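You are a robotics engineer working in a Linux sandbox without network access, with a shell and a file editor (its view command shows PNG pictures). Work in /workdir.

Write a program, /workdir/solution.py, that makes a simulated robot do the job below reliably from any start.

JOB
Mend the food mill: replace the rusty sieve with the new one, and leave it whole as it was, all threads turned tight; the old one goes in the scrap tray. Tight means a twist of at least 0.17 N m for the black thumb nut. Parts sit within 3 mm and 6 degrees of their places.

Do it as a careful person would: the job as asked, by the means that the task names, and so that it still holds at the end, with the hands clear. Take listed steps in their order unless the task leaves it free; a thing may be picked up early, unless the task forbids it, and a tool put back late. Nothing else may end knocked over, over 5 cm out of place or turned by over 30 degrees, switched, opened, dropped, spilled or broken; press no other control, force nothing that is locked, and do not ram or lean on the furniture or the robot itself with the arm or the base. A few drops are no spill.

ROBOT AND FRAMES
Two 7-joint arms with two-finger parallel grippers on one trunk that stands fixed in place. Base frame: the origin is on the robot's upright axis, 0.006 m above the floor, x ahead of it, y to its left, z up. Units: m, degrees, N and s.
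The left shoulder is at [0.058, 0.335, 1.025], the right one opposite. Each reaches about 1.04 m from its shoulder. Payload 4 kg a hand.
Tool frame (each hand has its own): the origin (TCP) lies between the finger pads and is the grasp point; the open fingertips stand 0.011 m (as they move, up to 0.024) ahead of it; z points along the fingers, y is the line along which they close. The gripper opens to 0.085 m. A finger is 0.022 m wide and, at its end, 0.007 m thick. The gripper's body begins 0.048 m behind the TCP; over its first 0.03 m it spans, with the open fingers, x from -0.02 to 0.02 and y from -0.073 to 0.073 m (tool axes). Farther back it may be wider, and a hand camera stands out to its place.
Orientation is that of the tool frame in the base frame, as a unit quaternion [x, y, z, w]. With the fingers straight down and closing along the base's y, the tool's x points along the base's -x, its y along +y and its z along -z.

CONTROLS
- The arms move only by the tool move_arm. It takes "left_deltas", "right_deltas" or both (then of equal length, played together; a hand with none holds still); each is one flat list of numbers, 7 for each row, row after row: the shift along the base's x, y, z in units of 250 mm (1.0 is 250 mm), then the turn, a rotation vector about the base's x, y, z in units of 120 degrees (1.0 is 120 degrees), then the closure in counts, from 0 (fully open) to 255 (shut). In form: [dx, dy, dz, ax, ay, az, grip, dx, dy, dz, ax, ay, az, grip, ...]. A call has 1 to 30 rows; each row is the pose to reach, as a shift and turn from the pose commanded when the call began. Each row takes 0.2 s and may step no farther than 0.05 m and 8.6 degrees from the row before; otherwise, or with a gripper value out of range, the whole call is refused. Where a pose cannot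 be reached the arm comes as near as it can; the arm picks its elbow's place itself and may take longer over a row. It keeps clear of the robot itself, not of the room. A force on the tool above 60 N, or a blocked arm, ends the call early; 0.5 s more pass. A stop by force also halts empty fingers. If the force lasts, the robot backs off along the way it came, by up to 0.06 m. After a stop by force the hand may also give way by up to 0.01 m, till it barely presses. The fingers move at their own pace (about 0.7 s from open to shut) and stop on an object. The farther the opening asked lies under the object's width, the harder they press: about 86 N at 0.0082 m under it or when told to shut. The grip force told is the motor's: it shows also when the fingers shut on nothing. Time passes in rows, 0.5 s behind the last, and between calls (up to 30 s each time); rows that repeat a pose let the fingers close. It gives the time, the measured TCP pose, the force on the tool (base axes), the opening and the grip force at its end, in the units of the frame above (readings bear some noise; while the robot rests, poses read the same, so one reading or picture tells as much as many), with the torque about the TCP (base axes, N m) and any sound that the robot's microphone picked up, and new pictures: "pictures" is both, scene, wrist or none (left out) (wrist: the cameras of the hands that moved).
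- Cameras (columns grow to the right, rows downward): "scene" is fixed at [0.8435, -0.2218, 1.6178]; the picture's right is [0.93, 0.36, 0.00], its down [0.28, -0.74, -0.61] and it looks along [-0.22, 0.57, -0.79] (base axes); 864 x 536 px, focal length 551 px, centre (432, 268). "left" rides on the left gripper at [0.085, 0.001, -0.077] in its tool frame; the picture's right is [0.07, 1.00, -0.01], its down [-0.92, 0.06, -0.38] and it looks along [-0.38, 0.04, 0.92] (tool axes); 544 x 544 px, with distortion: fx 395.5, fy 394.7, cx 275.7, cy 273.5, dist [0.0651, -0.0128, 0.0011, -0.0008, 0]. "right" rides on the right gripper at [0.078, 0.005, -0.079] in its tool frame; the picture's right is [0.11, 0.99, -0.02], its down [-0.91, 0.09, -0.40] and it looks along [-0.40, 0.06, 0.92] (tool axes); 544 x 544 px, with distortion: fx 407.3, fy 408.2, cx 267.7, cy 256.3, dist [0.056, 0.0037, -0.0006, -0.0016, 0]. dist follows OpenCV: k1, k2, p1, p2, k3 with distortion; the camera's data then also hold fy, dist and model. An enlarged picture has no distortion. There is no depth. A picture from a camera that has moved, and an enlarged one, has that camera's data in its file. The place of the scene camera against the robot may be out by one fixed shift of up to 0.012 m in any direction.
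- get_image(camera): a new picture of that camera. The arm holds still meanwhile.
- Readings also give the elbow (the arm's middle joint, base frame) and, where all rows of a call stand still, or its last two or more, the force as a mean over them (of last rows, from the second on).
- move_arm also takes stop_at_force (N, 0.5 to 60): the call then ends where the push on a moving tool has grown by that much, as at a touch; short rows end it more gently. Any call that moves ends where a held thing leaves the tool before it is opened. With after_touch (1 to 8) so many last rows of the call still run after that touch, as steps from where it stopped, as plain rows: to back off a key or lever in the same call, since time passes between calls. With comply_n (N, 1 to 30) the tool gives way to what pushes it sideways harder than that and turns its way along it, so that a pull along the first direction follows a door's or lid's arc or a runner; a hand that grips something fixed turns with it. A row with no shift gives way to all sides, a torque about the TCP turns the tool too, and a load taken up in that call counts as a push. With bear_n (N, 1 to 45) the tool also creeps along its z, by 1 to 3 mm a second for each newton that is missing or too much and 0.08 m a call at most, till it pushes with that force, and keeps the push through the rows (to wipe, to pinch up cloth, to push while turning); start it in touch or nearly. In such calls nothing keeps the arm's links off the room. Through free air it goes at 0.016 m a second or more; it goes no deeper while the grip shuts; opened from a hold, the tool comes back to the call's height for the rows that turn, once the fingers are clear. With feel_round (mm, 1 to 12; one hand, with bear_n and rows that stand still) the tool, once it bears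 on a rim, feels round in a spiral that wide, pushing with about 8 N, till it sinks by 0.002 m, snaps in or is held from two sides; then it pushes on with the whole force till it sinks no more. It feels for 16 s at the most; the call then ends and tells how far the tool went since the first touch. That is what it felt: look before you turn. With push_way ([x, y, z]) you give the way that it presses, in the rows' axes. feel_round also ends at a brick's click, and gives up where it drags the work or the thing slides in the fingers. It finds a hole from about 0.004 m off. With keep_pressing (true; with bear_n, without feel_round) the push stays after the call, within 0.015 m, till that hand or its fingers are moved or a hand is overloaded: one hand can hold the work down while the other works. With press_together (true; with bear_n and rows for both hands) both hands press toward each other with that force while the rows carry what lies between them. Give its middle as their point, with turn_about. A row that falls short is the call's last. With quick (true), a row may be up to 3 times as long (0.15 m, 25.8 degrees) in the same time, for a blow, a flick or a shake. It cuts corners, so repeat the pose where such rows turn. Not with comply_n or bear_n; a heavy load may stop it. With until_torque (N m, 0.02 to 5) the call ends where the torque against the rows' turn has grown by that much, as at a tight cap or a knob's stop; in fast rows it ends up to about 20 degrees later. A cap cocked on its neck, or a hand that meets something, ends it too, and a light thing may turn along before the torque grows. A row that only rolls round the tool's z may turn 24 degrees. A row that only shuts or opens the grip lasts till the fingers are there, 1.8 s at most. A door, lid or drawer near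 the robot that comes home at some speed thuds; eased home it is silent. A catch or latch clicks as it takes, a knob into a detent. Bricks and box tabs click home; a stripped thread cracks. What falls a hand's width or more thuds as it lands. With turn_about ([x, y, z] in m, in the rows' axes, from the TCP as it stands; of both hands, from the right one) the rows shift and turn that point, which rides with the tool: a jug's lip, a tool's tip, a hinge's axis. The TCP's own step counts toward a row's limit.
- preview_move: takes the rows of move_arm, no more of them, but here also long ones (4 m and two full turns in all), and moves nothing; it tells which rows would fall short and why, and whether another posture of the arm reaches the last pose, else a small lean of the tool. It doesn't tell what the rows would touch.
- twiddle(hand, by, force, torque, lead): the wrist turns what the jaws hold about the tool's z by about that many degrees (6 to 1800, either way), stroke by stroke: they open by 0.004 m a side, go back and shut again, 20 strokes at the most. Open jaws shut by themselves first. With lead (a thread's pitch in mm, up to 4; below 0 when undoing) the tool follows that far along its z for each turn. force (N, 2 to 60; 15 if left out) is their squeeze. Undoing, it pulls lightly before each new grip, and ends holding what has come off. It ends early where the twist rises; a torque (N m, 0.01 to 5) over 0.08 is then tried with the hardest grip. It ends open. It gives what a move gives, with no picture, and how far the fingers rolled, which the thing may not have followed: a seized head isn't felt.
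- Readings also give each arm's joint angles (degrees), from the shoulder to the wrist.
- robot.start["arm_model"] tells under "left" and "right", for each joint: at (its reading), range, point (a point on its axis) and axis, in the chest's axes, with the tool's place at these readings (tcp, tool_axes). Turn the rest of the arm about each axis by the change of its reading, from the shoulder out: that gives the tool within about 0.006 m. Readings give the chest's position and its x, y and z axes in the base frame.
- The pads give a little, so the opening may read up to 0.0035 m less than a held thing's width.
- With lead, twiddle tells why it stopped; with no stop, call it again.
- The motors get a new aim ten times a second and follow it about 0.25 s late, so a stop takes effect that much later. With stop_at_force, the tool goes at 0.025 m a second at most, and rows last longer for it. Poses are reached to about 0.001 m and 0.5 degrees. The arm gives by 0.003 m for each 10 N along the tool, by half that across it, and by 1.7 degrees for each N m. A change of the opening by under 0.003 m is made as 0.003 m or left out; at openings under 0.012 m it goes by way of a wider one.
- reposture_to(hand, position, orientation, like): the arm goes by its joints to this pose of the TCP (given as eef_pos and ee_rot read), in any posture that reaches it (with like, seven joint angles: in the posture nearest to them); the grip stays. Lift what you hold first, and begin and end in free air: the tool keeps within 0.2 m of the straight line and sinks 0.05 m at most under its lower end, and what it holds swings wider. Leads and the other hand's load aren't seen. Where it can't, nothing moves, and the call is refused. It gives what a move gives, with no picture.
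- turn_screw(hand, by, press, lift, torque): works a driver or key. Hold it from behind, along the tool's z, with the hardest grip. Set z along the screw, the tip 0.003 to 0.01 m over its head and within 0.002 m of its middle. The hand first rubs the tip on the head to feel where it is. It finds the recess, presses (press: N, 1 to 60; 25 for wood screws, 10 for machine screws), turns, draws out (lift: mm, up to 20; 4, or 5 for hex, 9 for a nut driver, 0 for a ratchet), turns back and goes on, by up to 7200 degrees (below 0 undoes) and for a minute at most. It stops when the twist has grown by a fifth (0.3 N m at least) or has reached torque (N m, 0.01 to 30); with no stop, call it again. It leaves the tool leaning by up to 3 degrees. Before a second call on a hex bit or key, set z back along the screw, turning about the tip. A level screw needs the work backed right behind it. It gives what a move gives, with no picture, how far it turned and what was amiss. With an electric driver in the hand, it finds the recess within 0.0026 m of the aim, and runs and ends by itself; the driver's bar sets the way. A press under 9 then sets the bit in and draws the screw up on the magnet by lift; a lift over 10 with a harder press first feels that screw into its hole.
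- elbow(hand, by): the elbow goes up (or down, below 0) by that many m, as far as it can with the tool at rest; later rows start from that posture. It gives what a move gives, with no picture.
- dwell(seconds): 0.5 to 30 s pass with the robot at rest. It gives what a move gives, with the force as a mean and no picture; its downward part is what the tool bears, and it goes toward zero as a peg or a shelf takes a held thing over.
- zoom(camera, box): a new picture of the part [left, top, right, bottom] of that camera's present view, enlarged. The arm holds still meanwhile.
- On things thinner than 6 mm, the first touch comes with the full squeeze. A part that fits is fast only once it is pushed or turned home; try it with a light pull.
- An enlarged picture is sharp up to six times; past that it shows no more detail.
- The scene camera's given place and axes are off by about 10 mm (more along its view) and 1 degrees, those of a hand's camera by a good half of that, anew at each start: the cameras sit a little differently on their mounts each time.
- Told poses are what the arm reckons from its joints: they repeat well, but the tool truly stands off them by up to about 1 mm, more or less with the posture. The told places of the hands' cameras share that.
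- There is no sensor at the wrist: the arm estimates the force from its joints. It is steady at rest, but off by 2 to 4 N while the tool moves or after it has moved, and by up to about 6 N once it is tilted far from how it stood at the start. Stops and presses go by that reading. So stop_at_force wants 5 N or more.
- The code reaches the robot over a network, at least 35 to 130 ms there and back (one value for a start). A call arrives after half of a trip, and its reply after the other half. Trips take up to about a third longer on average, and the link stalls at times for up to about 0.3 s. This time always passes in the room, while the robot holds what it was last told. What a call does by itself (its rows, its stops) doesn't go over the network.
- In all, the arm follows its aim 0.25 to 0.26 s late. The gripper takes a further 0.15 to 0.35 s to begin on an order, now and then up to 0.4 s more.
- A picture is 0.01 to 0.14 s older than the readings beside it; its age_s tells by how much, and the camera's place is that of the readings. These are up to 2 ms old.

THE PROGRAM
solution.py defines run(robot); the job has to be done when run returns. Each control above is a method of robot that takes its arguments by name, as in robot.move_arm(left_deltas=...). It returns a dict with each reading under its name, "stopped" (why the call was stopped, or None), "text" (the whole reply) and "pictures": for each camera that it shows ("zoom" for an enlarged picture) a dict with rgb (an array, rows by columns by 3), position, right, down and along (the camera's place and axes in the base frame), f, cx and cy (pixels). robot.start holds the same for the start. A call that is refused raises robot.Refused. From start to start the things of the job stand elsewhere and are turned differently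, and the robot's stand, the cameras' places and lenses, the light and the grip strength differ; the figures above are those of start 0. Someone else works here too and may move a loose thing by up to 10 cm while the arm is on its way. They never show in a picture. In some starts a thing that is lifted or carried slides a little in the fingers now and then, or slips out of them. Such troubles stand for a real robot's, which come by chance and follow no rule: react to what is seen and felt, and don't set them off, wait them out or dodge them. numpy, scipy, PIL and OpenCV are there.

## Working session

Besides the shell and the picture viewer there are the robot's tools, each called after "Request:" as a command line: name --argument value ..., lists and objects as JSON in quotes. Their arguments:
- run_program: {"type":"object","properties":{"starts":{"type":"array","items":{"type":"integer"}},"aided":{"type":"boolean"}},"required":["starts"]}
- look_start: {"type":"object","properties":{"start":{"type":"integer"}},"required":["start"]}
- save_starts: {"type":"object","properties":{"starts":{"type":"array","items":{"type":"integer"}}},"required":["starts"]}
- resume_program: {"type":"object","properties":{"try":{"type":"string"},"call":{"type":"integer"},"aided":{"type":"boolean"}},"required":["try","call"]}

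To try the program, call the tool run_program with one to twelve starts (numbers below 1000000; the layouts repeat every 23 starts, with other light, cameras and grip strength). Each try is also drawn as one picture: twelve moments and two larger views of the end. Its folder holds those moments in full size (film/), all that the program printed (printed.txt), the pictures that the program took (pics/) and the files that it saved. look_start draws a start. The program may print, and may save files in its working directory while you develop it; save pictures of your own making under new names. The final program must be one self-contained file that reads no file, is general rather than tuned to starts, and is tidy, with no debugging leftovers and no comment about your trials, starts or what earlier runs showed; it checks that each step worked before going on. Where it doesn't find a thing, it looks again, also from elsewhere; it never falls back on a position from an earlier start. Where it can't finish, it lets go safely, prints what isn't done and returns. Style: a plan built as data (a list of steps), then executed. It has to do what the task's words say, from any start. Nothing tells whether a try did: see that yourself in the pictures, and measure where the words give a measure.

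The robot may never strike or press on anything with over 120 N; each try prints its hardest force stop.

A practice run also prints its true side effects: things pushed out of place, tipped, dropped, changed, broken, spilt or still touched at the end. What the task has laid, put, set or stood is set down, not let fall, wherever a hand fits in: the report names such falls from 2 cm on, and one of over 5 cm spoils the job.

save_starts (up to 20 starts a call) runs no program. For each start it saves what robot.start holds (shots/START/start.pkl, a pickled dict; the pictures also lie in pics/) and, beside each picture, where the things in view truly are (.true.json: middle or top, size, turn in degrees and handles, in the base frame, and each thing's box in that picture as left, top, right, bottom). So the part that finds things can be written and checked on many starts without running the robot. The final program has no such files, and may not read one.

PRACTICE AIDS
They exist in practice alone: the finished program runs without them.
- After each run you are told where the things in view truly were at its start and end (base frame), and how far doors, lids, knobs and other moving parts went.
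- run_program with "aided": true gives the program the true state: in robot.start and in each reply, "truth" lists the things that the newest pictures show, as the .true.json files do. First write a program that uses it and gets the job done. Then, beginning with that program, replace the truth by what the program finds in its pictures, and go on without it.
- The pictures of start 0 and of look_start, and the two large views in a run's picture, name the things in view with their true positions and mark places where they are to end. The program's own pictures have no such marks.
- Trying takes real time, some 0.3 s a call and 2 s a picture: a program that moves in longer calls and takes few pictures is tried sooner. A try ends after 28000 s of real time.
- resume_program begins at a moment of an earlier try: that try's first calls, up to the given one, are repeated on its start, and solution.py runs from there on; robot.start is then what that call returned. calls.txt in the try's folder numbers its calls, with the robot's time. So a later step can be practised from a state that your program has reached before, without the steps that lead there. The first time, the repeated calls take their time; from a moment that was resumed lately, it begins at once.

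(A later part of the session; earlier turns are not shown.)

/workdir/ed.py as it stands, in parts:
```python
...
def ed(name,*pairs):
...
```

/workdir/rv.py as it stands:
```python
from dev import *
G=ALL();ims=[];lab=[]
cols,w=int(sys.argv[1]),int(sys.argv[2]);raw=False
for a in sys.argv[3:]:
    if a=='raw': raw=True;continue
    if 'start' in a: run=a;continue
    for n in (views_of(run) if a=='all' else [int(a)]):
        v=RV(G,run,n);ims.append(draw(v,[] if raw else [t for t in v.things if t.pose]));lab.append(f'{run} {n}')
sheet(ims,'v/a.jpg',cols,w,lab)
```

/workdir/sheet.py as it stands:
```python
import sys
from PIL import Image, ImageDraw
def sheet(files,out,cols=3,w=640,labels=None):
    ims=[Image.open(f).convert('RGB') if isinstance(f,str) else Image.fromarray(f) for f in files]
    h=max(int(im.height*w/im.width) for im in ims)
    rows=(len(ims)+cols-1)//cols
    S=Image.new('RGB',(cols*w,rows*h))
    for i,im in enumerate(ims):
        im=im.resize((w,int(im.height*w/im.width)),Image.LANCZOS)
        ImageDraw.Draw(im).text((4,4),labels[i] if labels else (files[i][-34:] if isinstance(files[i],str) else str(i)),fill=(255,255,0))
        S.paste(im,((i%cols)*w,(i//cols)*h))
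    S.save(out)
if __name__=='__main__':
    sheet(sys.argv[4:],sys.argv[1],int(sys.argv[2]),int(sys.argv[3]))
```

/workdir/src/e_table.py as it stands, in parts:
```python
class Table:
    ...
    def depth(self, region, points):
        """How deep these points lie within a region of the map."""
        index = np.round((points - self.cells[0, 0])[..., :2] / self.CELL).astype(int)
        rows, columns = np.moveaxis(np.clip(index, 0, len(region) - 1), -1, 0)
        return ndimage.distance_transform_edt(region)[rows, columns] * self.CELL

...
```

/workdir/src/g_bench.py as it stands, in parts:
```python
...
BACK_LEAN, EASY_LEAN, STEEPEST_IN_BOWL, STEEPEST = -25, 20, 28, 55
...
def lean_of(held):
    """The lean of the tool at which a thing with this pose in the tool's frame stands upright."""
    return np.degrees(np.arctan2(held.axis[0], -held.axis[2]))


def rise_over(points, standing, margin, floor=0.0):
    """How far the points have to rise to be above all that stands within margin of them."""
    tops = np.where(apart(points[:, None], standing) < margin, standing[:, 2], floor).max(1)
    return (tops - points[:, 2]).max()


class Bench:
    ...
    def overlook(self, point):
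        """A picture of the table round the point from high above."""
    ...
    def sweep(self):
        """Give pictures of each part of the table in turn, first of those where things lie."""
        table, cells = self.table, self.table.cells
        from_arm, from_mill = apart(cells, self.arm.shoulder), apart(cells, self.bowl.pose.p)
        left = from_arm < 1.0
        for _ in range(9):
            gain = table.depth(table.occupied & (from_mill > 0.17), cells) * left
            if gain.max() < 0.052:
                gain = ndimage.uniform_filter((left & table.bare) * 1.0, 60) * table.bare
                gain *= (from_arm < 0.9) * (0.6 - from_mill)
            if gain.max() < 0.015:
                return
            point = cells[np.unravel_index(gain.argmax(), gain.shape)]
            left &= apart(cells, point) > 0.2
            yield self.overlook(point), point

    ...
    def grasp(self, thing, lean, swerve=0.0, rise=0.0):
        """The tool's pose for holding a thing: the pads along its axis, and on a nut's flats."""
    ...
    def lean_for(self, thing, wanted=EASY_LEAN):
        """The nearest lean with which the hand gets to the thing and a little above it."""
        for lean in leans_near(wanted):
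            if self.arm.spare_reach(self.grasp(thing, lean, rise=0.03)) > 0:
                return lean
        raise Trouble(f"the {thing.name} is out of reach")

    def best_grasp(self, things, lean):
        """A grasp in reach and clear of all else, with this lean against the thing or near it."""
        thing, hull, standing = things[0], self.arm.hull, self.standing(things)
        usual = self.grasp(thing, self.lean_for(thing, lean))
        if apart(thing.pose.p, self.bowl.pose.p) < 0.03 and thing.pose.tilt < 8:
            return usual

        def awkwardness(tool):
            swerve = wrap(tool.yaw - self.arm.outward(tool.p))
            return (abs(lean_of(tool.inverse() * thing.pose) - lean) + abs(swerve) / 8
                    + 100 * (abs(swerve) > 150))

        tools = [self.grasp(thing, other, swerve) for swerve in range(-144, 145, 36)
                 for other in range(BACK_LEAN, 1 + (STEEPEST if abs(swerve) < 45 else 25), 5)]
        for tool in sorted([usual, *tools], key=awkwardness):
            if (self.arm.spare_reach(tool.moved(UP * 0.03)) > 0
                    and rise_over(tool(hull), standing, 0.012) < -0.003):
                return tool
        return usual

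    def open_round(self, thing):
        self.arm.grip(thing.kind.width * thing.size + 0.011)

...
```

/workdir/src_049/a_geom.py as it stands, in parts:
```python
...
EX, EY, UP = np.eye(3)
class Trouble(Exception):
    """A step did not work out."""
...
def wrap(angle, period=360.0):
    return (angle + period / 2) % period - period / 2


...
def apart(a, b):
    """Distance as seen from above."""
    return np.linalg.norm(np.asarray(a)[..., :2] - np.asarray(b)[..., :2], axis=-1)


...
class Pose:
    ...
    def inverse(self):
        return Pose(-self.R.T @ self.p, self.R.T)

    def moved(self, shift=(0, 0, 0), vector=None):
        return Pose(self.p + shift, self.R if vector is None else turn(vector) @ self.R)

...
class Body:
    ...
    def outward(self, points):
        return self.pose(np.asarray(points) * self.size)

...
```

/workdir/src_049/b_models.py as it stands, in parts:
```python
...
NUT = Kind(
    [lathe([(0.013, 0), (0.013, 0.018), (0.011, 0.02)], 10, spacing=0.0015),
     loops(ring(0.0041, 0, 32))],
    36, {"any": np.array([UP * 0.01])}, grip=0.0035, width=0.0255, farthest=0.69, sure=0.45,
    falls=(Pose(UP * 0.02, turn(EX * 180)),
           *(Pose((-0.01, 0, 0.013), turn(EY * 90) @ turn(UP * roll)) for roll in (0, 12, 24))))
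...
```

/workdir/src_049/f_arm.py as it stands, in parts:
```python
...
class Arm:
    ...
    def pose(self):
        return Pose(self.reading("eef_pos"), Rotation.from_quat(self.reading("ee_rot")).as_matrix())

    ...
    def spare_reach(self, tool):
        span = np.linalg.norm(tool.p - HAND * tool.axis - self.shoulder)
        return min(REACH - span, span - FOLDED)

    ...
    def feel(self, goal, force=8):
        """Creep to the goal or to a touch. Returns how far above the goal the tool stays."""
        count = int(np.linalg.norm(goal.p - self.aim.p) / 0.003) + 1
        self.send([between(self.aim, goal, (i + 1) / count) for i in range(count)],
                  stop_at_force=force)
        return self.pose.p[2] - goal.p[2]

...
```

```bash
cd /workdir && cat src/c_view.py src/d_find.py; cat mk.sh; cat ed.py; cat dbg.py; cat t31.py
```

```text
# ---------------------------------------------------------------------------------- pictures

def disc(radius):
    return cv2.getStructuringElement(cv2.MORPH_ELLIPSE, (2 * radius + 1,) * 2)


def told_camera(picture):
    axes = np.array([picture["right"], picture["down"], picture["along"]], float).T
    return Pose(picture["position"], Rotation.from_matrix(axes).as_matrix())


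class View:
    """An undistorted picture; `error` is the camera's true pose relative to its told one."""

    def __init__(self, picture, error=Pose(), hand=()):
        self.rgb, self.f = picture["rgb"], picture["f"]
        self.centre = np.array([picture["cx"], picture["cy"]]) - 0.5
        self.told, self.error, self.hand = told_camera(picture), error, list(hand)

    @property
    def camera(self):
        return self.told * self.error

    def tones(self):
        """Colours on a scale that gives dark and bright edges a like strength."""
        return np.log(cv2.GaussianBlur(self.rgb.astype(np.float32), (0, 0), 0.8) + 60)

    def detail(self):
        """The brightness without its soft shading."""
        return (self.tones - cv2.GaussianBlur(self.tones, (0, 0), 3)).mean(2)

    def slopes(self):
        return [cv2.Scharr(self.tones, -1, dx, 1 - dx, scale=1 / 32) for dx in (1, 0)]

    def grain(self):
        return max(0.002, float(np.median(np.linalg.norm(np.dstack(self.slopes), axis=2))))

    @functools.lru_cache(maxsize=4)
    def edge_maps(self, blur):
        """For each of twelve directions, how well an edge across it shows near each pixel."""
        gx, gy = self.slopes
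        xx, xy, yy = (gx * gx).sum(2), (gx * gy).sum(2), (gy * gy).sum(2)
        strength = np.sqrt(np.hypot(xx - yy, 2 * xy))
        direction = np.arctan2(2 * xy, xx - yy) / 2
        crest = (strength / (cv2.dilate(strength, np.ones((3, 3))) + 1e-6)) ** 2
        worth = crest * strength ** 2 / (strength ** 2 + (6 * self.grain) ** 2)
        maps = [worth * np.cos(direction - np.float32(k * np.pi / 12)) ** 16 for k in range(12)]
        return np.array([cv2.GaussianBlur(cv2.dilate(m, disc(blur)), (0, 0), 0.4 + blur / 2)
                         for m in maps], np.float16)

    def colours(self):
        """For each colour that marks a thing, how well each pixel shows it."""
        red, green, blue = np.log(np.exp(self.tones) - 50).transpose(2, 0, 1)
        greener = np.minimum(green - red - np.median(green - red), green - blue + 0.1)
        ramps = {"red": (red - green, 0.55, 0.85), "blue": (blue - red, -0.1, 0.25),
                 "green": (greener, 0.14, 0.3),
                 "rust": (np.minimum(2 * (red - green), red - blue), 0.6, 1.0),
                 "dotted": (self.edge_maps(2).max(0) * (red - blue < 0.6), 0.3, 0.7)}
        maps = {name: np.clip((value - low) / (high - low), 0, 1)
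                for name, (value, low, high) in ramps.items()}
        return {**maps, "any": np.ones_like(red),
                "bare": (1 - maps["dotted"]) * (1 - maps["green"]),
                "glossy red": np.maximum(maps["red"], ndimage.binary_fill_holes(maps["red"] > 0.5))}

    def mask(self, bodies):
        """The pixels that these bodies cover."""
        mask = np.zeros(self.rgb.shape[:2], np.uint8)
        for body in bodies:
            for shape in body.shapes:
                pixels = np.clip(self.project(body.outward(shape.corners)), -2e4, 2e4)
                cv2.fillConvexPoly(mask, cv2.convexHull(pixels.astype(np.int32)), 1)
        return mask > 0

    def covered(self):
        return self.mask(self.hand)

    def cover(self, bodies):
        """Leave out from now on what these bodies hide."""
        self.covered = self.covered | self.mask(bodies)

    def sample(self, maps, pixels, unseen, *layer):
        """The values of a map at these pixels, and `unseen` where the picture does not tell."""
        u, v = (np.clip(pixels[..., k] + 0.5, 0, self.rgb.shape[1 - k] - 1).astype(int)
                for k in (0, 1))
        return np.where(self.within(pixels) & ~self.covered[v, u], maps[(*layer, v, u)], unseen)

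    def means(self, maps, points, shifts, unseen, *layer):
        """For each shift of the points, the mean of a map where they show."""
        return np.concatenate([
            self.sample(maps, self.project(points + batch[:, None]), unseen, *layer).mean(1, float)
            for batch in np.array_split(shifts, len(shifts) // 1000 + 1)])

    def project(self, points, camera=None):
        camera = camera or self.camera
        local = (points - camera.p) @ camera.R
        return self.centre + self.f * local[..., :2] / np.maximum(local[..., 2:], 1e-3)

    def ray(self, pixels):
        flat = (np.asarray(pixels, float) - self.centre) / self.f
        return unit(np.concatenate([flat, np.ones_like(flat[..., :1])], -1) @ self.camera.R.T)

    def on_level(self, pixels, z):
        ray, eye = self.ray(pixels), self.camera.p
        return eye + ray * (z - eye[2]) / np.minimum(ray[..., 2:], -1e-3)

    def within(self, pixels, margin=2):
        u, v, (rows, columns) = pixels[..., 0], pixels[..., 1], self.rgb.shape[:2]
        return (u >= margin) & (v >= margin) & (u < columns - 1 - margin) & (v < rows - 1 - margin)

    def normals(self, points, tangents, camera=None):
        ahead = self.project(points + 0.0002 * tangents, camera)
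        along = unit(ahead - self.project(points, camera))
        return np.stack([along[..., 1], -along[..., 0]], axis=-1)

    def crossings(self, pixels, normals, span):
        """Offsets and worths of the edges met along each normal, within span pixels."""
        steps = np.arange(-span - 0.5, span + 0.75, 0.5)
        grid = (pixels[:, None] + steps[:, None] * normals[:, None]).astype(np.float32)
        gx, gy = (cv2.remap(g, grid, None, cv2.INTER_CUBIC) for g in self.slopes)
        light = np.exp(cv2.remap(self.tones, grid, None, cv2.INTER_CUBIC))
        nx, ny = normals[:, None, :1], normals[:, None, 1:]
        across = np.linalg.norm(gx * nx + gy * ny, axis=2)[:, 1:-1]
        aslant = np.linalg.norm(gx * ny - gy * nx, axis=2)[:, 1:-1]
        linear = np.linalg.norm((gx * nx + gy * ny) * light, axis=2)
        before, here, after = linear[:, :-2], linear[:, 1:-1], linear[:, 2:]
        peak = ((here > before) & (here >= after) & (across > 2.5 * self.grain)
                & (aslant < 0.3 * across + self.grain))
        bend = np.minimum(before - 2 * here + after, -1e-9)
        offsets = steps[1:-1] + np.clip(0.25 * (before - after) / bend, -0.25, 0.25)
        return offsets, peak * across / (across + 10 * self.grain)


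def fit(views, build, spreads, spans=(6, 3, 2), behind=(), calibrate=False):
    """Move the bodies that build(x) gives till their edges lie on those of the pictures.

    x starts at zero and is expected to stay within about `spreads`. With calibrate, its last
    six values correct the camera's pose. Returns x and, for each body, how many of its edge
    points should show and the share of them that the pictures confirm.
    """
    spreads = np.array(spreads, float)

    def state(x):
        change = Pose().moved(x[-6:-3], x[-3:]) if calibrate else Pose()
        return build(x), [view.camera * change for view in views]

    def match(x, span):
        bodies, cameras = state(x)
        matches = []
        for (i, view), (j, body) in itertools.product(enumerate(views), enumerate(bodies)):
            local, tangents = body.edges(cameras[i].p, [*bodies, *behind, *view.hand])
            pixels = view.project(body.outward(local), cameras[i])
            keep = view.within(pixels, 3)
            if keep.any():
                local, pixels, tangents = local[keep], pixels[keep], tangents[keep]
                normals = view.normals(body.outward(local), tangents @ body.pose.R.T, cameras[i])
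                offsets, worths = view.crossings(pixels, normals, span)
                matches.append((i, j, local, pixels, normals, offsets, worths))
        return matches

    def travel(x, matches):
        bodies, cameras = state(x)
        return np.concatenate([
            ((views[i].project(bodies[j].outward(local), cameras[i]) - pixels) * normals).sum(1)
            for i, j, local, pixels, normals, _, _ in matches])

    x = np.zeros(len(spreads))
    for span in spans:
        matches = match(x, span)
        if not matches:
            break
        offsets, worths = (np.vstack([m[k] for m in matches]) for k in (5, 6))
        rates = np.array([travel(x + 0.01 * step, matches) for step in np.diag(spreads)]).T / 0.01
        rows, change = np.arange(len(offsets)), np.zeros(len(x))
        for width in span * np.array([0.7, 0.6, 0.5, 0.4, 0.35, 0.3]):
            weights = worths * np.exp(-0.5 * ((offsets - (rates @ change)[:, None]) / width) ** 2)
            best = weights.argmax(1)
            weighted = rates.T * weights[rows, best] * 0.15 / width ** 2
            change = np.linalg.solve(weighted @ rates + np.eye(len(x)),
                                     weighted @ offsets[rows, best] - x / spreads)
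        x = x + change * spreads
    confirmed, visible = np.zeros((2, len(build(x))))
    for _, j, _, _, _, offsets, worths in match(x, 2):
        confirmed[j] += ((worths > 0) & (np.abs(offsets) < 1.1)).any(1).sum()
        visible[j] += len(offsets)
    return x, visible, confirmed / np.maximum(visible, 12)


def steps_within(span, step):
    count = int(np.ceil(span / step))
    return np.linspace(-span, span, 2 * count + 1)


def regrouped(things, pivot, shift=(0, 0, 0), vector=(0, 0, 0), growth=0.0):
    """The things turned and enlarged about the pivot as one, then shifted."""
    R = turn(vector)
    return [thing.at(Pose(pivot + shift + R @ (thing.pose.p - pivot) * (1 + growth),
                          R @ thing.pose.R), thing.size * (1 + growth)) for thing in things]


def outline(things, eye, behind=()):
    """Points and tangents of the edges that show from the eye."""
    edges = [thing.edges(eye, [*things, *behind]) for thing in things]
    return (np.vstack([thing.outward(points) for thing, (points, _) in zip(things, edges)]),
            np.vstack([tangents @ thing.pose.R.T for thing, (_, tangents) in zip(things, edges)]))


def centre_of(thing):
    return thing.outward(thing.shapes[0].points.mean(0))


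def colour_match(view, things, shifts=np.zeros((1, 3))):
    """How well the marks of the things show their colours, for each shift."""
    matches = [view.means(view.colours[colour], thing.outward(points), shifts, 0.3)
               for thing in things for colour, points in thing.kind.marks.items()]
    return np.prod(np.array(matches) + 0.02, axis=0) ** (1 / len(matches)) if matches else 1.0


def search(view, things, radius, twist=0.0, growth=0.0, behind=(), axis=UP, count=1):
    """Try a group of things on a grid of shifts across the axis, turns about it and sizes.

    Returns the likeliest groups, each narrowed down on ever finer grids.
    """
    pivot, eye = centre_of(things[0]), view.camera.p
    extent = np.linalg.norm(outline(things, eye)[0] - pivot, axis=1).max()
    pixel = np.linalg.norm(pivot - eye) / view.f
    step = max(1.5 * pixel, min(radius / 5, extent / 5, 0.009) / (1 if twist else 2.5))
    across = np.linalg.svd([axis])[2][1:]
    grid = np.array(list(itertools.product(steps_within(radius, step), repeat=2)))
    shifts = grid[np.hypot(*grid.T) <= radius + step / 2] @ across
    angles = steps_within(twist, np.degrees(step / extent))
    factors = steps_within(growth, step / extent)
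    maps = view.edge_maps(int(np.ceil(0.6 * step / pixel)))
    scores = np.zeros((len(angles), len(factors), len(shifts)))
    for rows, angle in zip(scores, angles):
        group = regrouped(things, pivot, vector=axis * angle)
        points, tangents = outline(group, eye, behind if radius < 0.03 else ())
        if len(points):
            few = np.linspace(0, len(points) - 1, 40 + 30 * len(things)).astype(int)
            layers = np.round(bearing(view.normals(points[few], tangents[few]).T) / 15) % 12
            for row, factor in zip(rows, factors):
                grown = points[few] + (points[few] - pivot) * factor
                row[:] = view.means(maps, grown, shifts, 0.2, layers.astype(int))
            rows *= 0.1 + colour_match(view, group, shifts)
    found = []
    for _ in range(count):
        a, f, s = np.unravel_index(scores.argmax(), scores.shape)
        group = regrouped(things, pivot, shifts[s], axis * angles[a], factors[f])
        if step > 2.5 * pixel:
            slack = 2 * step / extent
            group, = search(view, group, 2 * step, min(twist, np.degrees(slack)),
                            min(growth, 1.5 * slack), behind, axis)
        found.append(group)
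        scores[..., np.linalg.norm(shifts - shifts[s], axis=1) < extent / 2] = 0
    return found


def freedom(shift=0.0, rise=0.0, tilt=0.0, twist=0.0, growth=0.0):
    """By about how much a fit may change a thing's pose and size."""
    return np.array([shift, shift, rise, tilt, tilt, twist, growth])


def refine(views, things, together, each=None, behind=(), calibrate=False, spans=(4, 2, 2)):
    """Fit things that may move as one group and, within it, each by itself.

    Returns them at their new poses, each with the share of its edges that was confirmed.
    """
    spreads = np.array([together, *(each or [freedom()] * len(things))])
    free, pivot = spreads > 0, centre_of(things[0])

    def build(x):
        values = np.zeros(spreads.shape)
        values[free] = x[:free.sum()]
        whole, *own = values
        parts = [regrouped([thing], centre_of(thing), v[:3], v[3:6], v[6])[0]
                 for thing, v in zip(things, own)]
        return regrouped(parts, pivot, whole[:3], whole[3:6], whole[6])

    camera = [0.005] * 3 + [0.5] * 3 if calibrate else []
    x, counts, shares = fit(views, build, [*spreads[free], *camera], spans, behind, calibrate)
    for view in views if calibrate else ():
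        view.error = view.error * Pose().moved(x[-6:-3], x[-3:])
    fitted = build(x)
    for thing, count, share in zip(fitted, counts, shares):
        thing.visible, thing.share = count, share
    return fitted


def credit(things):
    return np.average([thing.share for thing in things],
                      weights=[thing.visible + 1e-6 for thing in things])


def locate(view, things, radius, twist=0.0, growth=0.0, behind=(), each=None, loose=False):
    """The group of things as it stands within radius of where it is expected, or None.

    Only if it is loose may it also be tilted or at another height.
    """
    together = freedom(0.003, 0.008 * loose, 6 * loose, 3 * (twist > 0), 0.02 * (growth > 0))
    near = radius < 0.05
    groups = search(view, things, radius, twist, growth, behind, count=1 if near else 3)
    pivot = centre_of(groups[0][0])
    if growth:
        groups += [regrouped(groups[0], pivot, growth=by) for by in (-0.06, -0.03, 0.03, 0.06)]
    beside = [regrouped(groups[0], pivot, by) for by in (*ring(0.005, 0, 6), *ring(0.01, 0, 12))]
    best, least = None, min(things[0].kind.sure, 0.5 if near else 1.0)
    for starts in ([things] * near + groups, beside * (radius > 0.01)):
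        for group in starts:
            if colour_match(view, group) > (0.2 if near else 0.42):
                group = refine([view], group, together, each, behind)
                if credit(group) > least:
                    best, least = group, credit(group) + 0.02
        if best:
            break
    return best


def locate_held(view, things, tool):
    """The group of things in the fingers, where it may have slid or turned between the pads."""
    def guesses():
        yield things
        yield from search(view, things, 0.012, 25, axis=tool.R[:, 1])
        for angle, x, z in itertools.product((0, 14, -14), (0, 0.006, -0.006), (0.006, -0.006, 0)):
            yield regrouped(things, tool(UP * 0.016), tool.R @ (x, 0, z), tool.R[:, 1] * angle)

    twist = 2 * (things[0].kind.period > 0)
    play = [freedom(0.0002, 0.0005, 0, 3) * (thing.kind is BRIDGE) for thing in things]
    best = refine([view], things, freedom(0.0007, 0.0002, 0.5, twist), play, spans=(6, 3, 2))
    for count, guess in enumerate(guesses()):
        if credit(best) > (0.62 if count else 0.7):
            break
        slid = refine([view], guess, freedom(0.002, 0.003, 3, 2 * twist), play, spans=(16, 8, 4, 2))
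        if credit(slid) > max(0.52, credit(best) + 0.05):
            best = slid
    return best


def locate_works(view, crank, bridges, radius, behind):
    """Crank and bridge as they lie after a fall, or None: the crank may have spun and tipped.

    `bridges` gives the ways in which the bridge may lie.
    """
    together, each = freedom(0.003, 0.008, 6, 3), [freedom(), freedom(0.001, 0.001, 4, 5)]
    groups = []
    for bridge in bridges:
        (bar,), = search(view, [bridge], radius, 90)
        for roll, spin in itertools.product(range(-32, 33, 8), range(0, 360, 10)):
            rolled, = regrouped([bar], centre_of(bar), vector=bar.pose.R[:, 1] * roll)
            spun = crank.at(rolled.pose * Pose(R=turn(UP * spin)))
            if colour_match(view, [spun]) > 0.7 and colour_match(view, [rolled]) > 0.3:
                groups.append(refine([view], [spun, rolled], together, each, behind,
                                     spans=(8, 4, 2, 2)))
    return max((group for group in groups if credit(group) > 0.6), key=credit, default=None)


def locate_tray(view, tray, radius):
    """The green square within radius of where the tray is expected, or None."""
    green = (view.colours["green"] > 0.5).astype(np.uint8)
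    green = cv2.morphologyEx(green, cv2.MORPH_OPEN, disc(1)) & ~view.covered
    squares = []
    for patch in cv2.findContours(green, cv2.RETR_EXTERNAL, cv2.CHAIN_APPROX_SIMPLE)[0]:
        rim = view.on_level(patch[:, 0], tray.pose.p[2] + TRAY_RIM)[:, :2].astype(np.float32)
        middle, sides, yaw = cv2.minAreaRect(rim)
        if max(0.11, 0.88 * max(sides)) < min(sides) < 0.19 and apart(middle, tray.pose.p) < radius:
            seen = tray.at(upright(at_height(middle, tray.pose.p[2]), yaw), min(sides) / TRAY_WIDTH)
            if cv2.contourArea(cv2.convexHull(rim)) > 0.8 * np.prod(sides):
                squares += refine([view], [seen], freedom(0.002, twist=2, growth=0.02))
    return max(([seen] for seen in squares if seen.share > 0.6), key=credit, default=None)


def has_stayed(before, after, points):
    """Whether what shows at these points has kept its place rather than gone with the camera."""
    samples = np.array([view.sample(view.detail, camera.project(points), np.nan)
                        for view, camera in ((before, before), (after, after), (after, before))])
    _, stayed, followed = np.corrcoef(samples[:, ~np.isnan(samples).any(0)])[0]
    return stayed > followed


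def calibrate(views, pixels, group, keys):
    """Find how the hand's camera truly sits, and where the group of things then stands.

    `pixels` tells for each view where it shows the points `keys` of the group's first thing.
    """
    pivot = centre_of(group[0])
    spreads = np.r_[freedom(0.03, 0.03, 0, 5, 0.1), [0.006] * 3, [0.6] * 3]

    def state(x):
        x = x * spreads
        return regrouped(group, pivot, x[:3], x[3:6], x[6]), Pose().moved(x[7:10], x[10:])

    def misfit(x):
        things, error = state(x)
        return np.r_[x, np.ravel([view.project(things[0].outward(keys), view.told * error)
                                  for view in views]) - np.ravel(pixels)]

    things, error = state(least_squares(misfit, np.zeros(len(spreads))).x)
    for view in views:
        view.error = error
    return things


#!/bin/bash
# mk.sh final | mk.sh [LAST] [RESUME]
cd /workdir; cat src/*.py > solution.py
if [ "$1" != final ]; then cat dbg.py >> solution.py; echo "LAST=${1:-None}; RESUME='$2'" >> solution.py; fi
python3 -c "import runpy;runpy.run_path('solution.py')"
import glob
def ed(name,*pairs):
    f=glob.glob(f'/workdir/src/{name}*.py')[0] if not name.endswith('.py') else name;s=open(f).read()
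    for a,b in zip(pairs[::2],pairs[1::2]):
        if isinstance(a,tuple):
            i=s.index(a[0]);j=s.index(a[1],i+1) if a[1] else len(s);s=s[:i]+b+s[j:]
        else:
            assert s.count(a)==1,(s.count(a),a);s=s.replace(a,b)
    open(f,'w').write(s)


# ======== dev wrapper
import resource,pickle,sys,os,glob,time,traceback
def _mm(v): return '('+' '.join('%.1f'%x for x in np.array(v)*1000)+')'
class _Spy:
    def __init__(s,r): s.r=r;s.n=0;s.start=r.start;s.Refused=r.Refused;s.clock=r.start.get('clock');s.job=None;s.last=None;s.truth=r.start.get('truth')
    def __getattr__(s,name):
        f=getattr(s.r,name)
        def g(**k):
            try: r=f(**k)
            except s.Refused as e: _log('REFUSED',name,e);raise
            s.n+=1;s.last=name;s.clock=r.get('clock',s.clock)
            if name in('zoom','get_image'): s.truth=r.get('truth')
            extra=[l for l in r['text'].split('\n') if l and not l.startswith(('left','right','chest','clock','zoom','pictures','truth'))]
            if extra and name not in('zoom','get_image'): _log('    !!',name,' | '.join(extra)[:260])
            return r
        return g
_S=None;_L=None
def _log(*a):
    global _L
    _L=_L or open('log.txt','w');print('%d %.0f'%(_S.n,_S.clock or 0),*a,file=_L,flush=True)
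def _state(a):
    return a.side[0]+' p%s e%s r%.1f F%s Tz%.2f w%.1f g%.0f j%s'%(_mm(a.pose.p),_mm(a.pose.p-a.aim.p),np.linalg.norm(turn_between(a.pose.R,a.aim.R)),a.reading('ft_force').round(0).astype(int).tolist(),a.reading('torque')[2],a.opening*1000,a.reading('grip_force'),a.reading('joint angles').round().astype(int).tolist())
def _wrap(cls,name,fn):
    f=getattr(cls,name)
    def g(s,*a,**k):
        r=f(s,*a,**k);fn(s,r,a,k);return r
    setattr(cls,name,g)
_wrap(Arm,'send',lambda s,r,a,k:a[0] and _log('   ',sys._getframe(2).f_code.co_name,len(a[0]),_state(s)))
_wrap(Arm,'raise_elbow',lambda s,r,a,k:_S.last=='elbow' and _log('    elbow 0',_state(s)))
_wrap(Arm,'reposture',lambda s,r,a,k:_log('    repo',_mm(s.pose.p-a[0].p),_state(s)))
def _things(j): return [(t.name,t.pose and (t.pose.p,t.pose.R),t.size,t in j.load,t in j.mill) for t in j.things]
def _save(s,v,a,k):
    v.n=_S.n;_log('  view')
    pickle.dump(dict(png=cv2.imencode('.png',v.rgb)[1],f=v.f,centre=v.centre,told=(v.told.p,v.told.R),error=(v.error.p,v.error.R),tool=(s.pose.p,s.pose.R,s.opening),things=_things(_S.job),truth=_S.truth,bare=_S.job.table and np.packbits(_S.job.table.bare)),open('v%03d.pkl'%_S.n,'wb'))
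_wrap(Arm,'view',_save)
_N={'bridge':('blue mill bridge',(0,0,0.085)),'thumb nut':('black thumb nut',(0,0,0.01)),'rusty sieve':('rusty sieve',(0,0,0.012)),'new sieve':('new sieve',(0,0,0.012)),'crank':('mill crank',(0.03,0,0.1128))}
def _note(s,r,a,k):
    for t in a[1]:
        if t.pose and t.share:
            e=''
            if _S.truth and t.name in _N:
                c=[(t.outward(_N[t.name][1])-x['centre'],x) for x in _S.truth if x['name']==_N[t.name][0]]
                if c: d,x=min(c,key=lambda c:np.linalg.norm(c[0]));e=' err%s true yaw %s tilt %s'%(_mm(d),x['yaw'],x.get('tilt'))
            _log('  seen',t.name,_mm(t.pose.p),'yaw %.1f tilt %.1f size %.3f share %.2f'%(t.pose.yaw,t.pose.tilt,t.size,t.share)+e)
_wrap(Bench,'note',_note)
_wrap(Bench,'sight',lambda s,r,a,k:r or _log('  NOT SIGHTED',a[1].name))
for _n in('look','hold'): _wrap(Bench,_n,lambda s,r,a,k:[_log('  held',t.name,_mm(p(UP*t.kind.grip*t.size)),p.axis.round(3)) for t,p in s.load.items()])
_wrap(Job,'inspect_nut',lambda s,r,a,k:_log('  nut height %.2f'%(r*1000),_mm(a[0].pose.p),'off stud',_mm(a[0].pose.p-s.seat_on(a[1])),[(x['centre'],x['yaw']) for x in _S.truth or [] if 'nut' in x['name']]))
_loc=locate
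def locate(v,th,*a,**k):
    r=_loc(v,th,*a,**k)
    if th[0].name=='stud': _log('  stud',r and (_mm(r[0].pose.p-th[0].pose.p),round(float(r[0].share),2)))
    return r
_tlg=Job.twist_let_go
def _tlg2(s,nut):
    a=s.arm;t,y=a.reading('torque')[2],a.pose.yaw;r=_tlg(s,nut);_log('  parts %.2f %.2f'%(t-a.reading('torque')[2],wrap(y-a.pose.yaw)/1.7));return r
Job.twist_let_go=_tlg2
_wrap(Job,'twist_let_go',lambda s,r,a,k:_log('  twist %.2f'%r,'z %.1f'%(1000*(a[0].pose.p[2]-s.seat_on(s.studs[0])[2]))))
_wrap(Job,'measure_mill',lambda s,r,a,k:_log('  cam',_mm(s.arm.camera_error.p),turn_between(np.eye(3),s.arm.camera_error.R).round(2)))
_wrap(Job,'comes_off',lambda s,r,a,k:_log('  off',r))
_ti=Trouble.__init__
def _tinit(s,*a): _ti(s,*a);_log('TROUBLE',*a)
Trouble.__init__=_tinit
def _dump(j,i):
    def P(p): return p and (p.p,p.R)
    pickle.dump(dict(step=i,n=_S.n,start=_S.start,side=j.arm.side,aim=P(j.arm.aim),told=P(j.arm.told),asked=j.arm.asked,err=P(j.arm.camera_error),helper=(P(j.helper.aim),P(j.helper.told),j.helper.asked,j.helper.reply,P(j.rest)),reply=j.arm.reply,things=_things(j),
      load=[(j.things.index(t),P(p)) for t,p in j.load.items()],table=(j.table.cells,j.table.bare,j.table.height),rest={k:v for k,v in vars(j).items() if isinstance(v,(float,int,bool,np.ndarray))}),open('state%d.pkl'%i,'wb'))
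def _restore(j,d):
    j.arm=a=[a for a in j.arms if a.side==d['side']][0];a.aim=Pose(*d['aim']);a.told=Pose(*d.get('told',d['aim']));a.asked=d['asked'];a.camera_error=Pose(*d['err']);a.reply=d['reply']
    j.helper=h=[b for b in j.arms if b is not a][0];x=d['helper'];h.aim=Pose(*x[0]);h.told=Pose(*x[1]);h.asked=x[2];h.reply=x[3];j.rest=Pose(*x[4])
    for t,x in zip(j.things,d['things']): t.pose=x[1] and Pose(*x[1]);t.size=x[2]
    j.mill=[t for t,x in zip(j.things,d['things']) if x[4]];j.load={j.things[i]:Pose(*p) for i,p in d['load']}
    j.table=Table(np.zeros(3));j.table.cells,j.table.bare,j.table.height=d['table'];vars(j).update(d['rest']);_S.n=d['n']
_run=run
def run(robot):
    global _S
    _S=_Spy(robot);d=None
    if RESUME: d=pickle.load(open('/workdir/runs/'+RESUME,'rb'));_S.start=d['start']
    def init(s,r,a,k):
        _S.job=s
        if d:_restore(s,d)
    _wrap(Job,'__init__',init)
    def mk(i,title,f):
        def g(j,*a):
            if j.table and not os.path.exists('state%d.pkl'%i): _dump(j,i)
            _log('STEP',i,title,'real %.0f'%(time.time()-t0),'mem',resource.getrusage(0).ru_maxrss//1024);return f(j,*a)
        return g
    t0=time.time()
    PLAN[:]=[(t,mk(i,t,f),*a) for i,(t,f,*a) in enumerate(PLAN)][d['step'] if d else 0:LAST]
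    try: _run(_S)
    except Exception: _log(traceback.format_exc());print(traceback.format_exc()[-500:])
    _log('END real %.0f'%(time.time()-t0),'mem',resource.getrusage(0).ru_maxrss//1024)
from dev import *
G=ALL();globals().update(G);ims=[];lab=[]
for run in sorted(glob.glob('runs/04[89]*')):
    try: d=P(f'{run}/state2.pkl');d3=P(f'{run}/state{sys.argv[1]}.pkl');d4=P(f'{run}/state3.pkl')
    except FileNotFoundError: continue
    class R: start=d['start']
    j=Job(R);j.arm=[a for a in j.arms if a.side==d['side']][0]
    for t,x in zip(j.things,d4['things']): t.pose=x[1] and Pose(*x[1]);t.size=x[2]
    j.table=Table(np.zeros(3));j.table.cells,j.table.bare,j.table.height=d3['table']
    j.overlook=lambda p:None
    pts=np.array([p for _,p in j.sweep()])
    f=lambda t:[int(i) for i in np.nonzero(apart(pts,t.pose.p)<0.12)[0]]
    print(run[-3:],len(pts),'tray',f(j.tray),'%.2f'%apart(pts,j.tray.pose.p).min(),'new',f(j.new))
    im=np.dstack([j.table.bare*150]*3).astype(np.uint8).copy();px=lambda p:tuple(int(x) for x in ((p-j.table.cells[0,0])[1::-1]/0.005))
    for i,p in enumerate(pts): cv2.circle(im,px(p),2,(255,255,0),-1);cv2.putText(im,str(i),px(p),0,0.4,(255,255,0))
    for t,c in((j.tray,(0,255,0)),(j.new,(0,0,255)),(j.bowl,(255,0,0))): cv2.circle(im,px(t.pose.p),5,c,-1)
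    ims.append(im);lab.append(run[-3:])
sheet(ims,'v/a.jpg',6,260,lab)
```

```bash
cd /workdir && cat > e1.py <<'EOF'
from ed import ed
ed('g_',("        left = from_arm < 1.0","            yield self.overlook(point), point"),
'''        from_looks = (from_arm < 1.0) * 1.0
        for _ in range(9):
            gain = table.depth(table.occupied & (from_mill > 0.17), cells) * (from_looks > 0.1)
            if gain.max() < 0.045:
                gain = ndimage.uniform_filter(((from_looks > 0.2) & table.bare) * 1.0, 60)
                gain *= table.bare * (from_arm < 0.9) * (0.6 - from_mill)
            if gain.max() < 0.015:
                return
            point = cells[np.unravel_index(gain.argmax(), gain.shape)]
            from_looks = np.minimum(from_looks, apart(cells, point))
''',
("        for tool in sorted([usual, *tools], key=awkwardness):","    def open_round"),
'''        tools = [tool for tool in (usual, *tools) if self.arm.spare_reach(tool.moved(UP * 0.03)) > 0]
        for margin, tool in itertools.product((0.012, 0.008, 0.004), sorted(tools, key=awkwardness)):
            if rise_over(tool(hull), standing, margin) < -0.003:
                return tool
        return usual

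''')
EOF
python3 e1.py; python3 t31.py 2; cat dev.py; ls runs/049_start147 | head -80; grep -n -E "TROUBLE|STEP" runs/049_start147/log.txt | tail -20
```

```text
138 8 tray [0] 0.01 new []
139 8 tray [0] 0.02 new []
141 8 tray [0, 7] 0.01 new [1]
142 7 tray [0] 0.02 new [5]
143 6 tray [0] 0.01 new [1]
144 7 tray [0] 0.01 new [1]
153 9 tray [0] 0.01 new []
154 9 tray [0] 0.01 new [4]
155 7 tray [0] 0.02 new [1]
156 5 tray [0] 0.02 new [1]
160 7 tray [0] 0.05 new [1]
145 7 tray [0] 0.00 new [1]
146 6 tray [0] 0.02 new [1]
147 8 tray [0] 0.01 new [1]
148 8 tray [0] 0.01 new [4]
149 8 tray [0] 0.01 new [1]
150 7 tray [0] 0.03 new [0, 1]
151 7 tray [0] 0.05 new [1]
152 6 tray [0] 0.01 new []
157 7 tray [0] 0.01 new [1]
158 7 tray [0] 0.02 new [2]
159 7 tray [0] 0.02 new [1]
163 6 tray [0] 0.00 new [1]
import glob,pickle,sys,json
import numpy as np,cv2
from sheet import sheet
def load(*names):
    g={}
    for n in names: exec(compile(open(glob.glob(f'/workdir/src/{n}*.py')[0]).read(),n,'exec'),g)
    return g
def P(f): return pickle.load(open(f,'rb'))
def draw(view,bodies,behind=(),k=2,col=(0,255,0),crop=None):
    im=cv2.resize(view.rgb,None,fx=k,fy=k,interpolation=cv2.INTER_CUBIC)
    im=(255*(im/255.)**0.7).astype(np.uint8);allp=[]
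    for b in bodies:
        pts,_=b.edges(view.camera.p,[*bodies,*behind,*view.hand])
        for u in view.project(b.outward(pts)):
            u=np.clip((u+0.5)*k-0.5,-5000,5000);allp.append(u)
            cv2.circle(im,(int(round(u[0])),int(round(u[1]))),1,col,-1)
    if crop is not None and allp:
        a=np.array(allp);c=(a.min(0)+a.max(0))/2;h=int((a.max(0)-a.min(0)).max()/2+crop);h=min(h,min(im.shape[:2])//2)
        c=np.clip(c,h,np.array(im.shape[1::-1])-h).astype(int);im=im[c[1]-h:c[1]+h,c[0]-h:c[0]+h]
    return np.ascontiguousarray(im)
def T(tr,name): return [t for t in tr if t['name']==name]
def HV(g,f,err=None):
    pic=P(f);return g['View'](pic,err or g['Pose'](),[g['fingers'](g['Pose'](*pic['tool'][:2]),pic['tool'][2])])
def mm(v): return (np.array(v)*1000).round(1).tolist()
def ALL(): return load(*[f.split('/')[-1][:2] for f in sorted(glob.glob('/workdir/src/*.py'))])
def RV(g,run,n,err=None):
    d=P(glob.glob(f'/workdir/runs/{run}/v{n:03d}.pkl')[0]);Pose=g['Pose'];R=d['told'][1]
    pic=dict(rgb=cv2.imdecode(d['png'],1),f=d['f'],cx=d['centre'][0]+.5,cy=d['centre'][1]+.5,position=d['told'][0],right=R[:,0],down=R[:,1],along=R[:,2])
    v=g['View'](pic,err or Pose(*d['error']),[g['fingers'](Pose(*d['tool'][:2]),d['tool'][2])]);v.tool=Pose(*d['tool'][:2]);v.opening=d['tool'][2];v.truth=d['truth'];v.bare=d['bare']
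    K={'helping hand':'HELPING_HAND','bowl':'BOWL','crank':'CRANK','bridge':'BRIDGE','stud':'STUD','thumb nut':'NUT','rusty sieve':'RUSTY_SIEVE','new sieve':'SIEVE','scrap tray':'TRAY'}
    v.things=[g['Thing'](n,g[K[n]],p and Pose(*p),s) for n,p,s,_,_ in d['things']];v.load=[t for t,x in zip(v.things,d['things']) if x[3]]
    return v
def views_of(run): return [int(f[-7:-4]) for f in sorted(glob.glob(f'/workdir/runs/{run}/v???.pkl'))]
calls.txt
film
film.png
log.txt
pics
printed.txt
solution.py
state1.pkl
state10.pkl
state11.pkl
state12.pkl
state13.pkl
state2.pkl
state3.pkl
state4.pkl
state5.pkl
state6.pkl
state7.pkl
state8.pkl
state9.pkl
v004.pkl
v006.pkl
v008.pkl
v010.pkl
v013.pkl
v020.pkl
v023.pkl
v025.pkl
v027.pkl
v029.pkl
v031.pkl
v033.pkl
v035.pkl
v037.pkl
v039.pkl
v041.pkl
v043.pkl
v045.pkl
v048.pkl
v051.pkl
v057.pkl
v106.pkl
v108.pkl
v112.pkl
v118.pkl
v120.pkl
v175.pkl
v177.pkl
v180.pkl
v186.pkl
v191.pkl
v197.pkl
v203.pkl
v206.pkl
v209.pkl
v214.pkl
v221.pkl
v224.pkl
v229.pkl
v235.pkl
v238.pkl
v243.pkl
v249.pkl
v252.pkl
v255.pkl
v261.pkl
v271.pkl
v274.pkl
v281.pkl
v288.pkl
v295.pkl
v302.pkl
v311.pkl
165:118 272 STEP 5 take off the second thumb nut real 499 mem 302
248:186 441 STEP 6 let go of the handle real 962 mem 302
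251:188 448 STEP 7 lift out the crank, bridge and paddle real 967 mem 302
280:203 472 STEP 8 put the rusty sieve in the scrap tray real 991 mem 302
307:221 509 STEP 9 lay the new sieve in the bowl real 1018 mem 302
330:235 532 STEP 10 put back the crank, bridge and paddle real 1037 mem 302
354:247 558 STEP 11 turn the crank clear of the studs real 1059 mem 302
362:249 559 STEP 12 hold the mill by its handle again real 1062 mem 302
380:258 576 STEP 13 screw the second thumb nut tight real 1076 mem 302
391:265 590 TROUBLE stopped in row 10 (left hand): the held thing left the tool; the commanded pose is now the measured one
394:267 592 STEP 13 screw the second thumb nut tight real 1112 mem 302
407:276 615 TROUBLE something is in the way at the thumb nut
410:278 618 STEP 13 screw the second thumb nut tight real 1179 mem 302
418:283 626 TROUBLE something is in the way at the thumb nut
421:285 630 STEP 13 screw the second thumb nut tight real 1209 mem 302
429:290 639 TROUBLE something is in the way at the thumb nut
432:292 642 STEP 13 screw the second thumb nut tight real 1243 mem 302
440:297 651 TROUBLE something is in the way at the thumb nut
443:299 654 STEP 13 screw the second thumb nut tight real 1275 mem 302
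451:304 664 TROUBLE something is in the way at the thumb nut
```

```bash
cd /workdir && sed -n 380,412p runs/049_start147/log.txt | cut -c1-220; python3 rv.py 3 500 049_start147 261 271 274
```

```text
258 576 STEP 13 screw the second thumb nut tight real 1076 mem 302
259 577     grip 1 l p(637.5 554.7 990.0) e(-0.6 -0.1 -0.4) r0.1 F[2, -1, -1] Tz-0.05 w33.9 g0 j[-41, 34, -34, 80, 28, 51, -21]
260 581     move 11 l p(441.7 640.2 787.8) e(-0.1 -0.6 0.1) r0.3 F[1, -1, 2] Tz-0.12 w33.9 g0 j[-55, 46, -25, 96, 26, 44, -25]
261 581   view
261 581   seen thumb nut (441.3 641.0 730.7) yaw -29.8 tilt 0.3 size 0.939 share 0.74
262 583     move 2 l p(440.7 641.7 781.8) e(-0.6 0.7 0.1) r0.2 F[1, -2, 2] Tz0.03 w33.9 g0 j[-55, 46, -25, 96, 26, 44, -25]
263 585     feel 9 l p(440.8 641.2 758.2) e(-0.5 0.2 0.5) r0.2 F[2, -2, 3] Tz-0.09 w33.9 g0 j[-54, 49, -23, 96, 28, 41, -26]
264 587     grip 1 l p(440.7 641.2 758.2) e(-0.6 0.2 0.5) r0.2 F[2, -2, 3] Tz-0.08 w24.0 g43 j[-54, 49, -23, 96, 28, 41, -26]
264 587   held thumb nut (0.2 0.6 24.2) [ 0.005  0.003 -1.   ]
265 590     !! move_arm heard: thud | stopped in row 10 (left hand): the held thing left the tool; the commanded pose is now the measured one
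265 590     move 23 l p(502.9 609.6 875.4) e(0.0 0.0 0.0) r0.0 F[1, -1, 2] Tz-0.22 w17.9 g0 j[-45, 40, -22, 84, 17, 58, -44]
265 590 TROUBLE stopped in row 10 (left hand): the held thing left the tool; the commanded pose is now the measured one
266 590     grip 1 l p(502.8 609.2 875.5) e(-0.1 -0.4 0.1) r0.2 F[2, -1, 2] Tz-0.13 w29.1 g0 j[-45, 40, -22, 84, 17, 58, -44]
267 592     move 4 l p(502.6 609.3 905.5) e(-0.3 -0.3 0.1) r0.2 F[2, -1, 0] Tz-0.04 w29.1 g0 j[-46, 38, -23, 82, 16, 63, -43]
267 592 STEP 13 screw the second thumb nut tight real 1112 mem 302
268 593     grip 1 l p(502.5 609.3 905.5) e(-0.4 -0.3 0.1) r0.2 F[3, -1, 0] Tz-0.04 w35.2 g0 j[-46, 38, -23, 82, 16, 63, -43]
269 595     grip 1 l p(502.6 609.3 905.5) e(-0.3 -0.3 0.1) r0.2 F[2, -1, 0] Tz-0.03 w85.1 g0 j[-46, 38, -23, 82, 16, 63, -43]
270 597     move 8 l p(495.4 586.5 1070.4) e(-0.8 -0.1 0.3) r0.2 F[3, -2, 1] Tz0.09 w85.1 g0 j[-58, 15, -35, 92, 13, 54, -13]
271 597   view
271 597   seen thumb nut (517.9 729.3 729.9) yaw -21.6 tilt 0.0 size 0.939 share 0.55
272 604     grip 1 l p(495.5 586.6 1070.1) e(-0.7 0.0 0.0) r0.3 F[3, -2, 1] Tz0.08 w34.9 g0 j[-58, 15, -35, 92, 13, 54, -13]
273 608     move 10 l p(517.6 729.3 786.4) e(-0.3 -0.0 -0.5) r0.2 F[2, -1, 2] Tz-0.11 w34.9 g0 j[-51, 57, -21, 68, 21, 59, -22]
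274 608   view
274 608   seen thumb nut (518.2 729.1 729.9) yaw 18.1 tilt 0.0 size 0.939 share 0.71
275 613     move 2 l p(517.9 728.8 780.3) e(-0.3 -0.3 -0.6) r0.3 F[1, -2, 3] Tz-0.20 w34.9 g0 j[-51, 57, -20, 68, 20, 58, -25]
276 615     !! move_arm stopped in row 7 (left hand): the force on the tool changed by as much as was asked; the commanded pose now lies on the row's line, as far along as the tool got
276 615     feel 9 l p(518.3 729.3 771.4) e(0.0 0.0 0.0) r0.0 F[3, -1, 3] Tz0.03 w34.9 g0 j[-50, 58, -20, 68, 20, 57, -26]
276 615 TROUBLE something is in the way at the thumb nut
277 616     grip 1 l p(518.3 729.3 771.3) e(0.0 0.0 -0.1) r0.6 F[2, -1, 2] Tz-0.04 w44.8 g0 j[-50, 58, -20, 68, 20, 58, -25]
278 618     move 4 l p(517.9 729.5 801.6) e(-0.4 0.2 0.2) r0.6 F[2, -1, 2] Tz-0.23 w44.8 g0 j[-51, 56, -20, 67, 19, 61, -24]
278 618 STEP 13 screw the second thumb nut tight real 1179 mem 302
279 619     grip 1 l p(517.7 728.7 801.6) e(-0.6 -0.6 0.2) r0.6 F[1, -2, 2] Tz-0.16 w34.9 g0 j[-51, 56, -20, 67, 19, 61, -25]
280 621     move 2 l p(517.7 728.2 786.7) e(-0.5 -0.9 -0.2) r0.4 F[2, -1, 2] Tz-0.14 w34.9 g0 j[-50, 57, -20, 68, 19, 59, -25]
```

View /workdir/v/a.jpg

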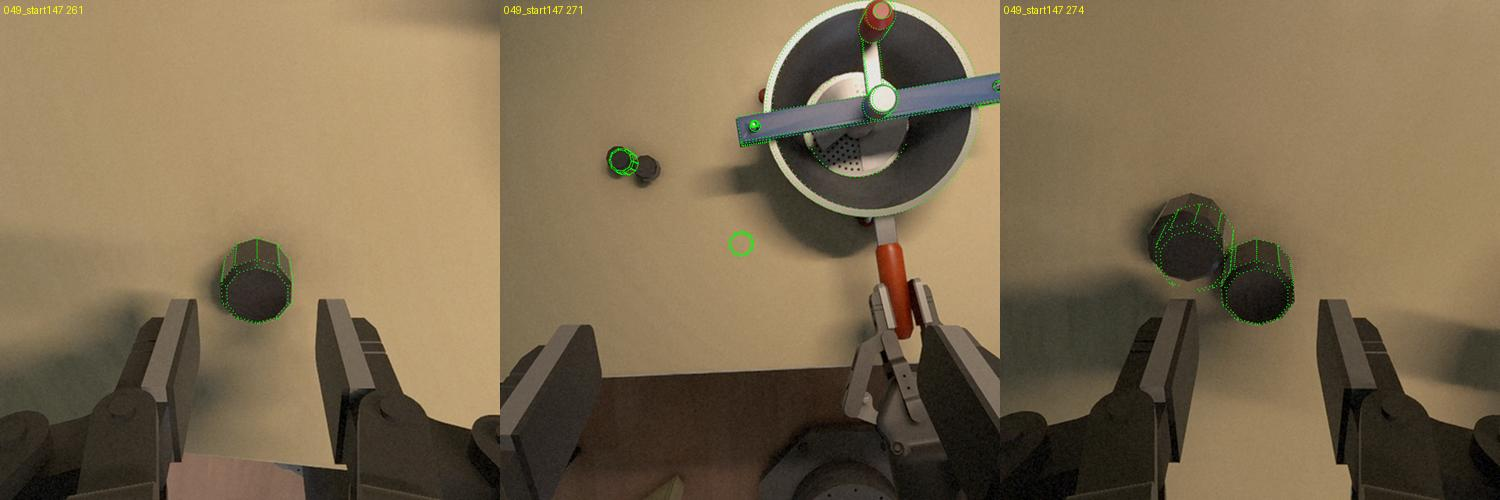

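```bash
cd /workdir && cat > e1.py <<'EOF'
from ed import ed
ed('g_',("    def best_grasp(","    def open_round"),
'''    def best_grasp(self, things, lean):
        """A grasp in reach and clear of all else, with this lean against the thing or near it."""
        arm, thing, standing = self.arm, things[0], self.standing(things)
        usual, hull = self.grasp(thing, self.lean_for(thing, lean)), arm.hull
        off_axis = apart(thing.pose.p, self.bowl.pose.p)
        if off_axis < 0.03 and thing.pose.tilt < 8:
            return usual

        def awkwardness(tool):
            swerve = abs(wrap(tool.yaw - arm.outward(tool.p)))
            failures = sum(abs(wrap(tool.yaw - other.yaw, 180)) < 50
                           for other in self.barred if apart(tool.p, other.p) < 0.02)
            return (abs(lean_of(tool.inverse() * thing.pose) - lean) + swerve / 8
                    + 100 * (swerve > 150) + 20 * failures)

        tools = [self.grasp(thing, other, swerve) for swerve in range(-144, 145, 36)
                 for other in range(BACK_LEAN, 1 + (STEEPEST if abs(swerve) < 45 else 25), 5)]
        tools = sorted((tool for tool in (usual, *tools)
                        if arm.spare_reach(tool.moved(UP * 0.03)) > 0), key=awkwardness)
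        for margin, tool in itertools.product((0.012, 0.008, 0.004), tools):
            if rise_over(tool(hull), standing, margin) < -0.003:
                return tool
        if off_axis < 0.06 and thing.kind is not NUT:
            return usual
        raise Trouble(f"there is no room for the hand at the {thing.name}")

''',
'''        if self.arm.feel(tool) > 0.003:
''','''        if self.arm.feel(tool) > 0.003:
            self.barred.append(tool)
''',
'''        self.mishaps = 0    # since the load was taken
''','''        self.mishaps = 0    # since the load was taken
        self.barred = []    # grasps at which the fingers have met something
''')
EOF
python3 e1.py; ./mk.sh None 049_start147/state13.pkl; awk 'length>100' src/*.py
```

```text
(no output)
```

Request:
resume_program --try "049_start147" --call 258

```text
start 147: the program ran to its end; ended at 964 s after 149 calls; force stops 0; side effects: none; picture: runs/050_start147/film.png
truly, at the start (base frame, m): food mill bowl middle [0.617, 0.602, 0.777], turned -33.0 degrees; new sieve middle [0.719, 0.34, 0.741], turned -36.0 degrees; mill paddle middle [0.662, 0.572, 0.79], turned -33.0 degrees; blue mill bridge middle [0.662, 0.572, 0.809], turned -33.0 degrees; black thumb nut middle [0.608, 0.49, 0.824], turned 127.0 degrees; black thumb nut middle [0.717, 0.654, 0.825], turned 54.0 degrees; mill crank middle [0.686, 0.557, 0.835], turned -33.0 degrees; rusty sieve middle [0.662, 0.572, 0.76], turned -33.0 degrees; scrap top [0.897, 0.104, 0.734], turned -57.0 degrees; tablecloth clip middle [0.64, -0.183, 0.752], turned 35.0 degrees
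truly, at the end (base frame, m): food mill bowl middle [0.609, 0.609, 0.777], turned -33.0 degrees; new sieve middle [0.654, 0.579, 0.76], turned -88.0 degrees; mill paddle middle [0.654, 0.578, 0.79], turned -33.0 degrees; blue mill bridge middle [0.654, 0.579, 0.809], turned -33.0 degrees; black thumb nut middle [0.601, 0.497, 0.824], turned 116.0 degrees; black thumb nut middle [0.709, 0.662, 0.824], turned 134.0 degrees; mill crank middle [0.678, 0.563, 0.835], turned -33.0 degrees; rusty sieve middle [0.897, 0.105, 0.745], turned 0.0 degrees; scrap top [0.897, 0.104, 0.734], turned -57.0 degrees
Trouble: stopped in row 10 (left hand): the held thing left the tool; the commanded pose is now the measured one
The mill is mended.
```

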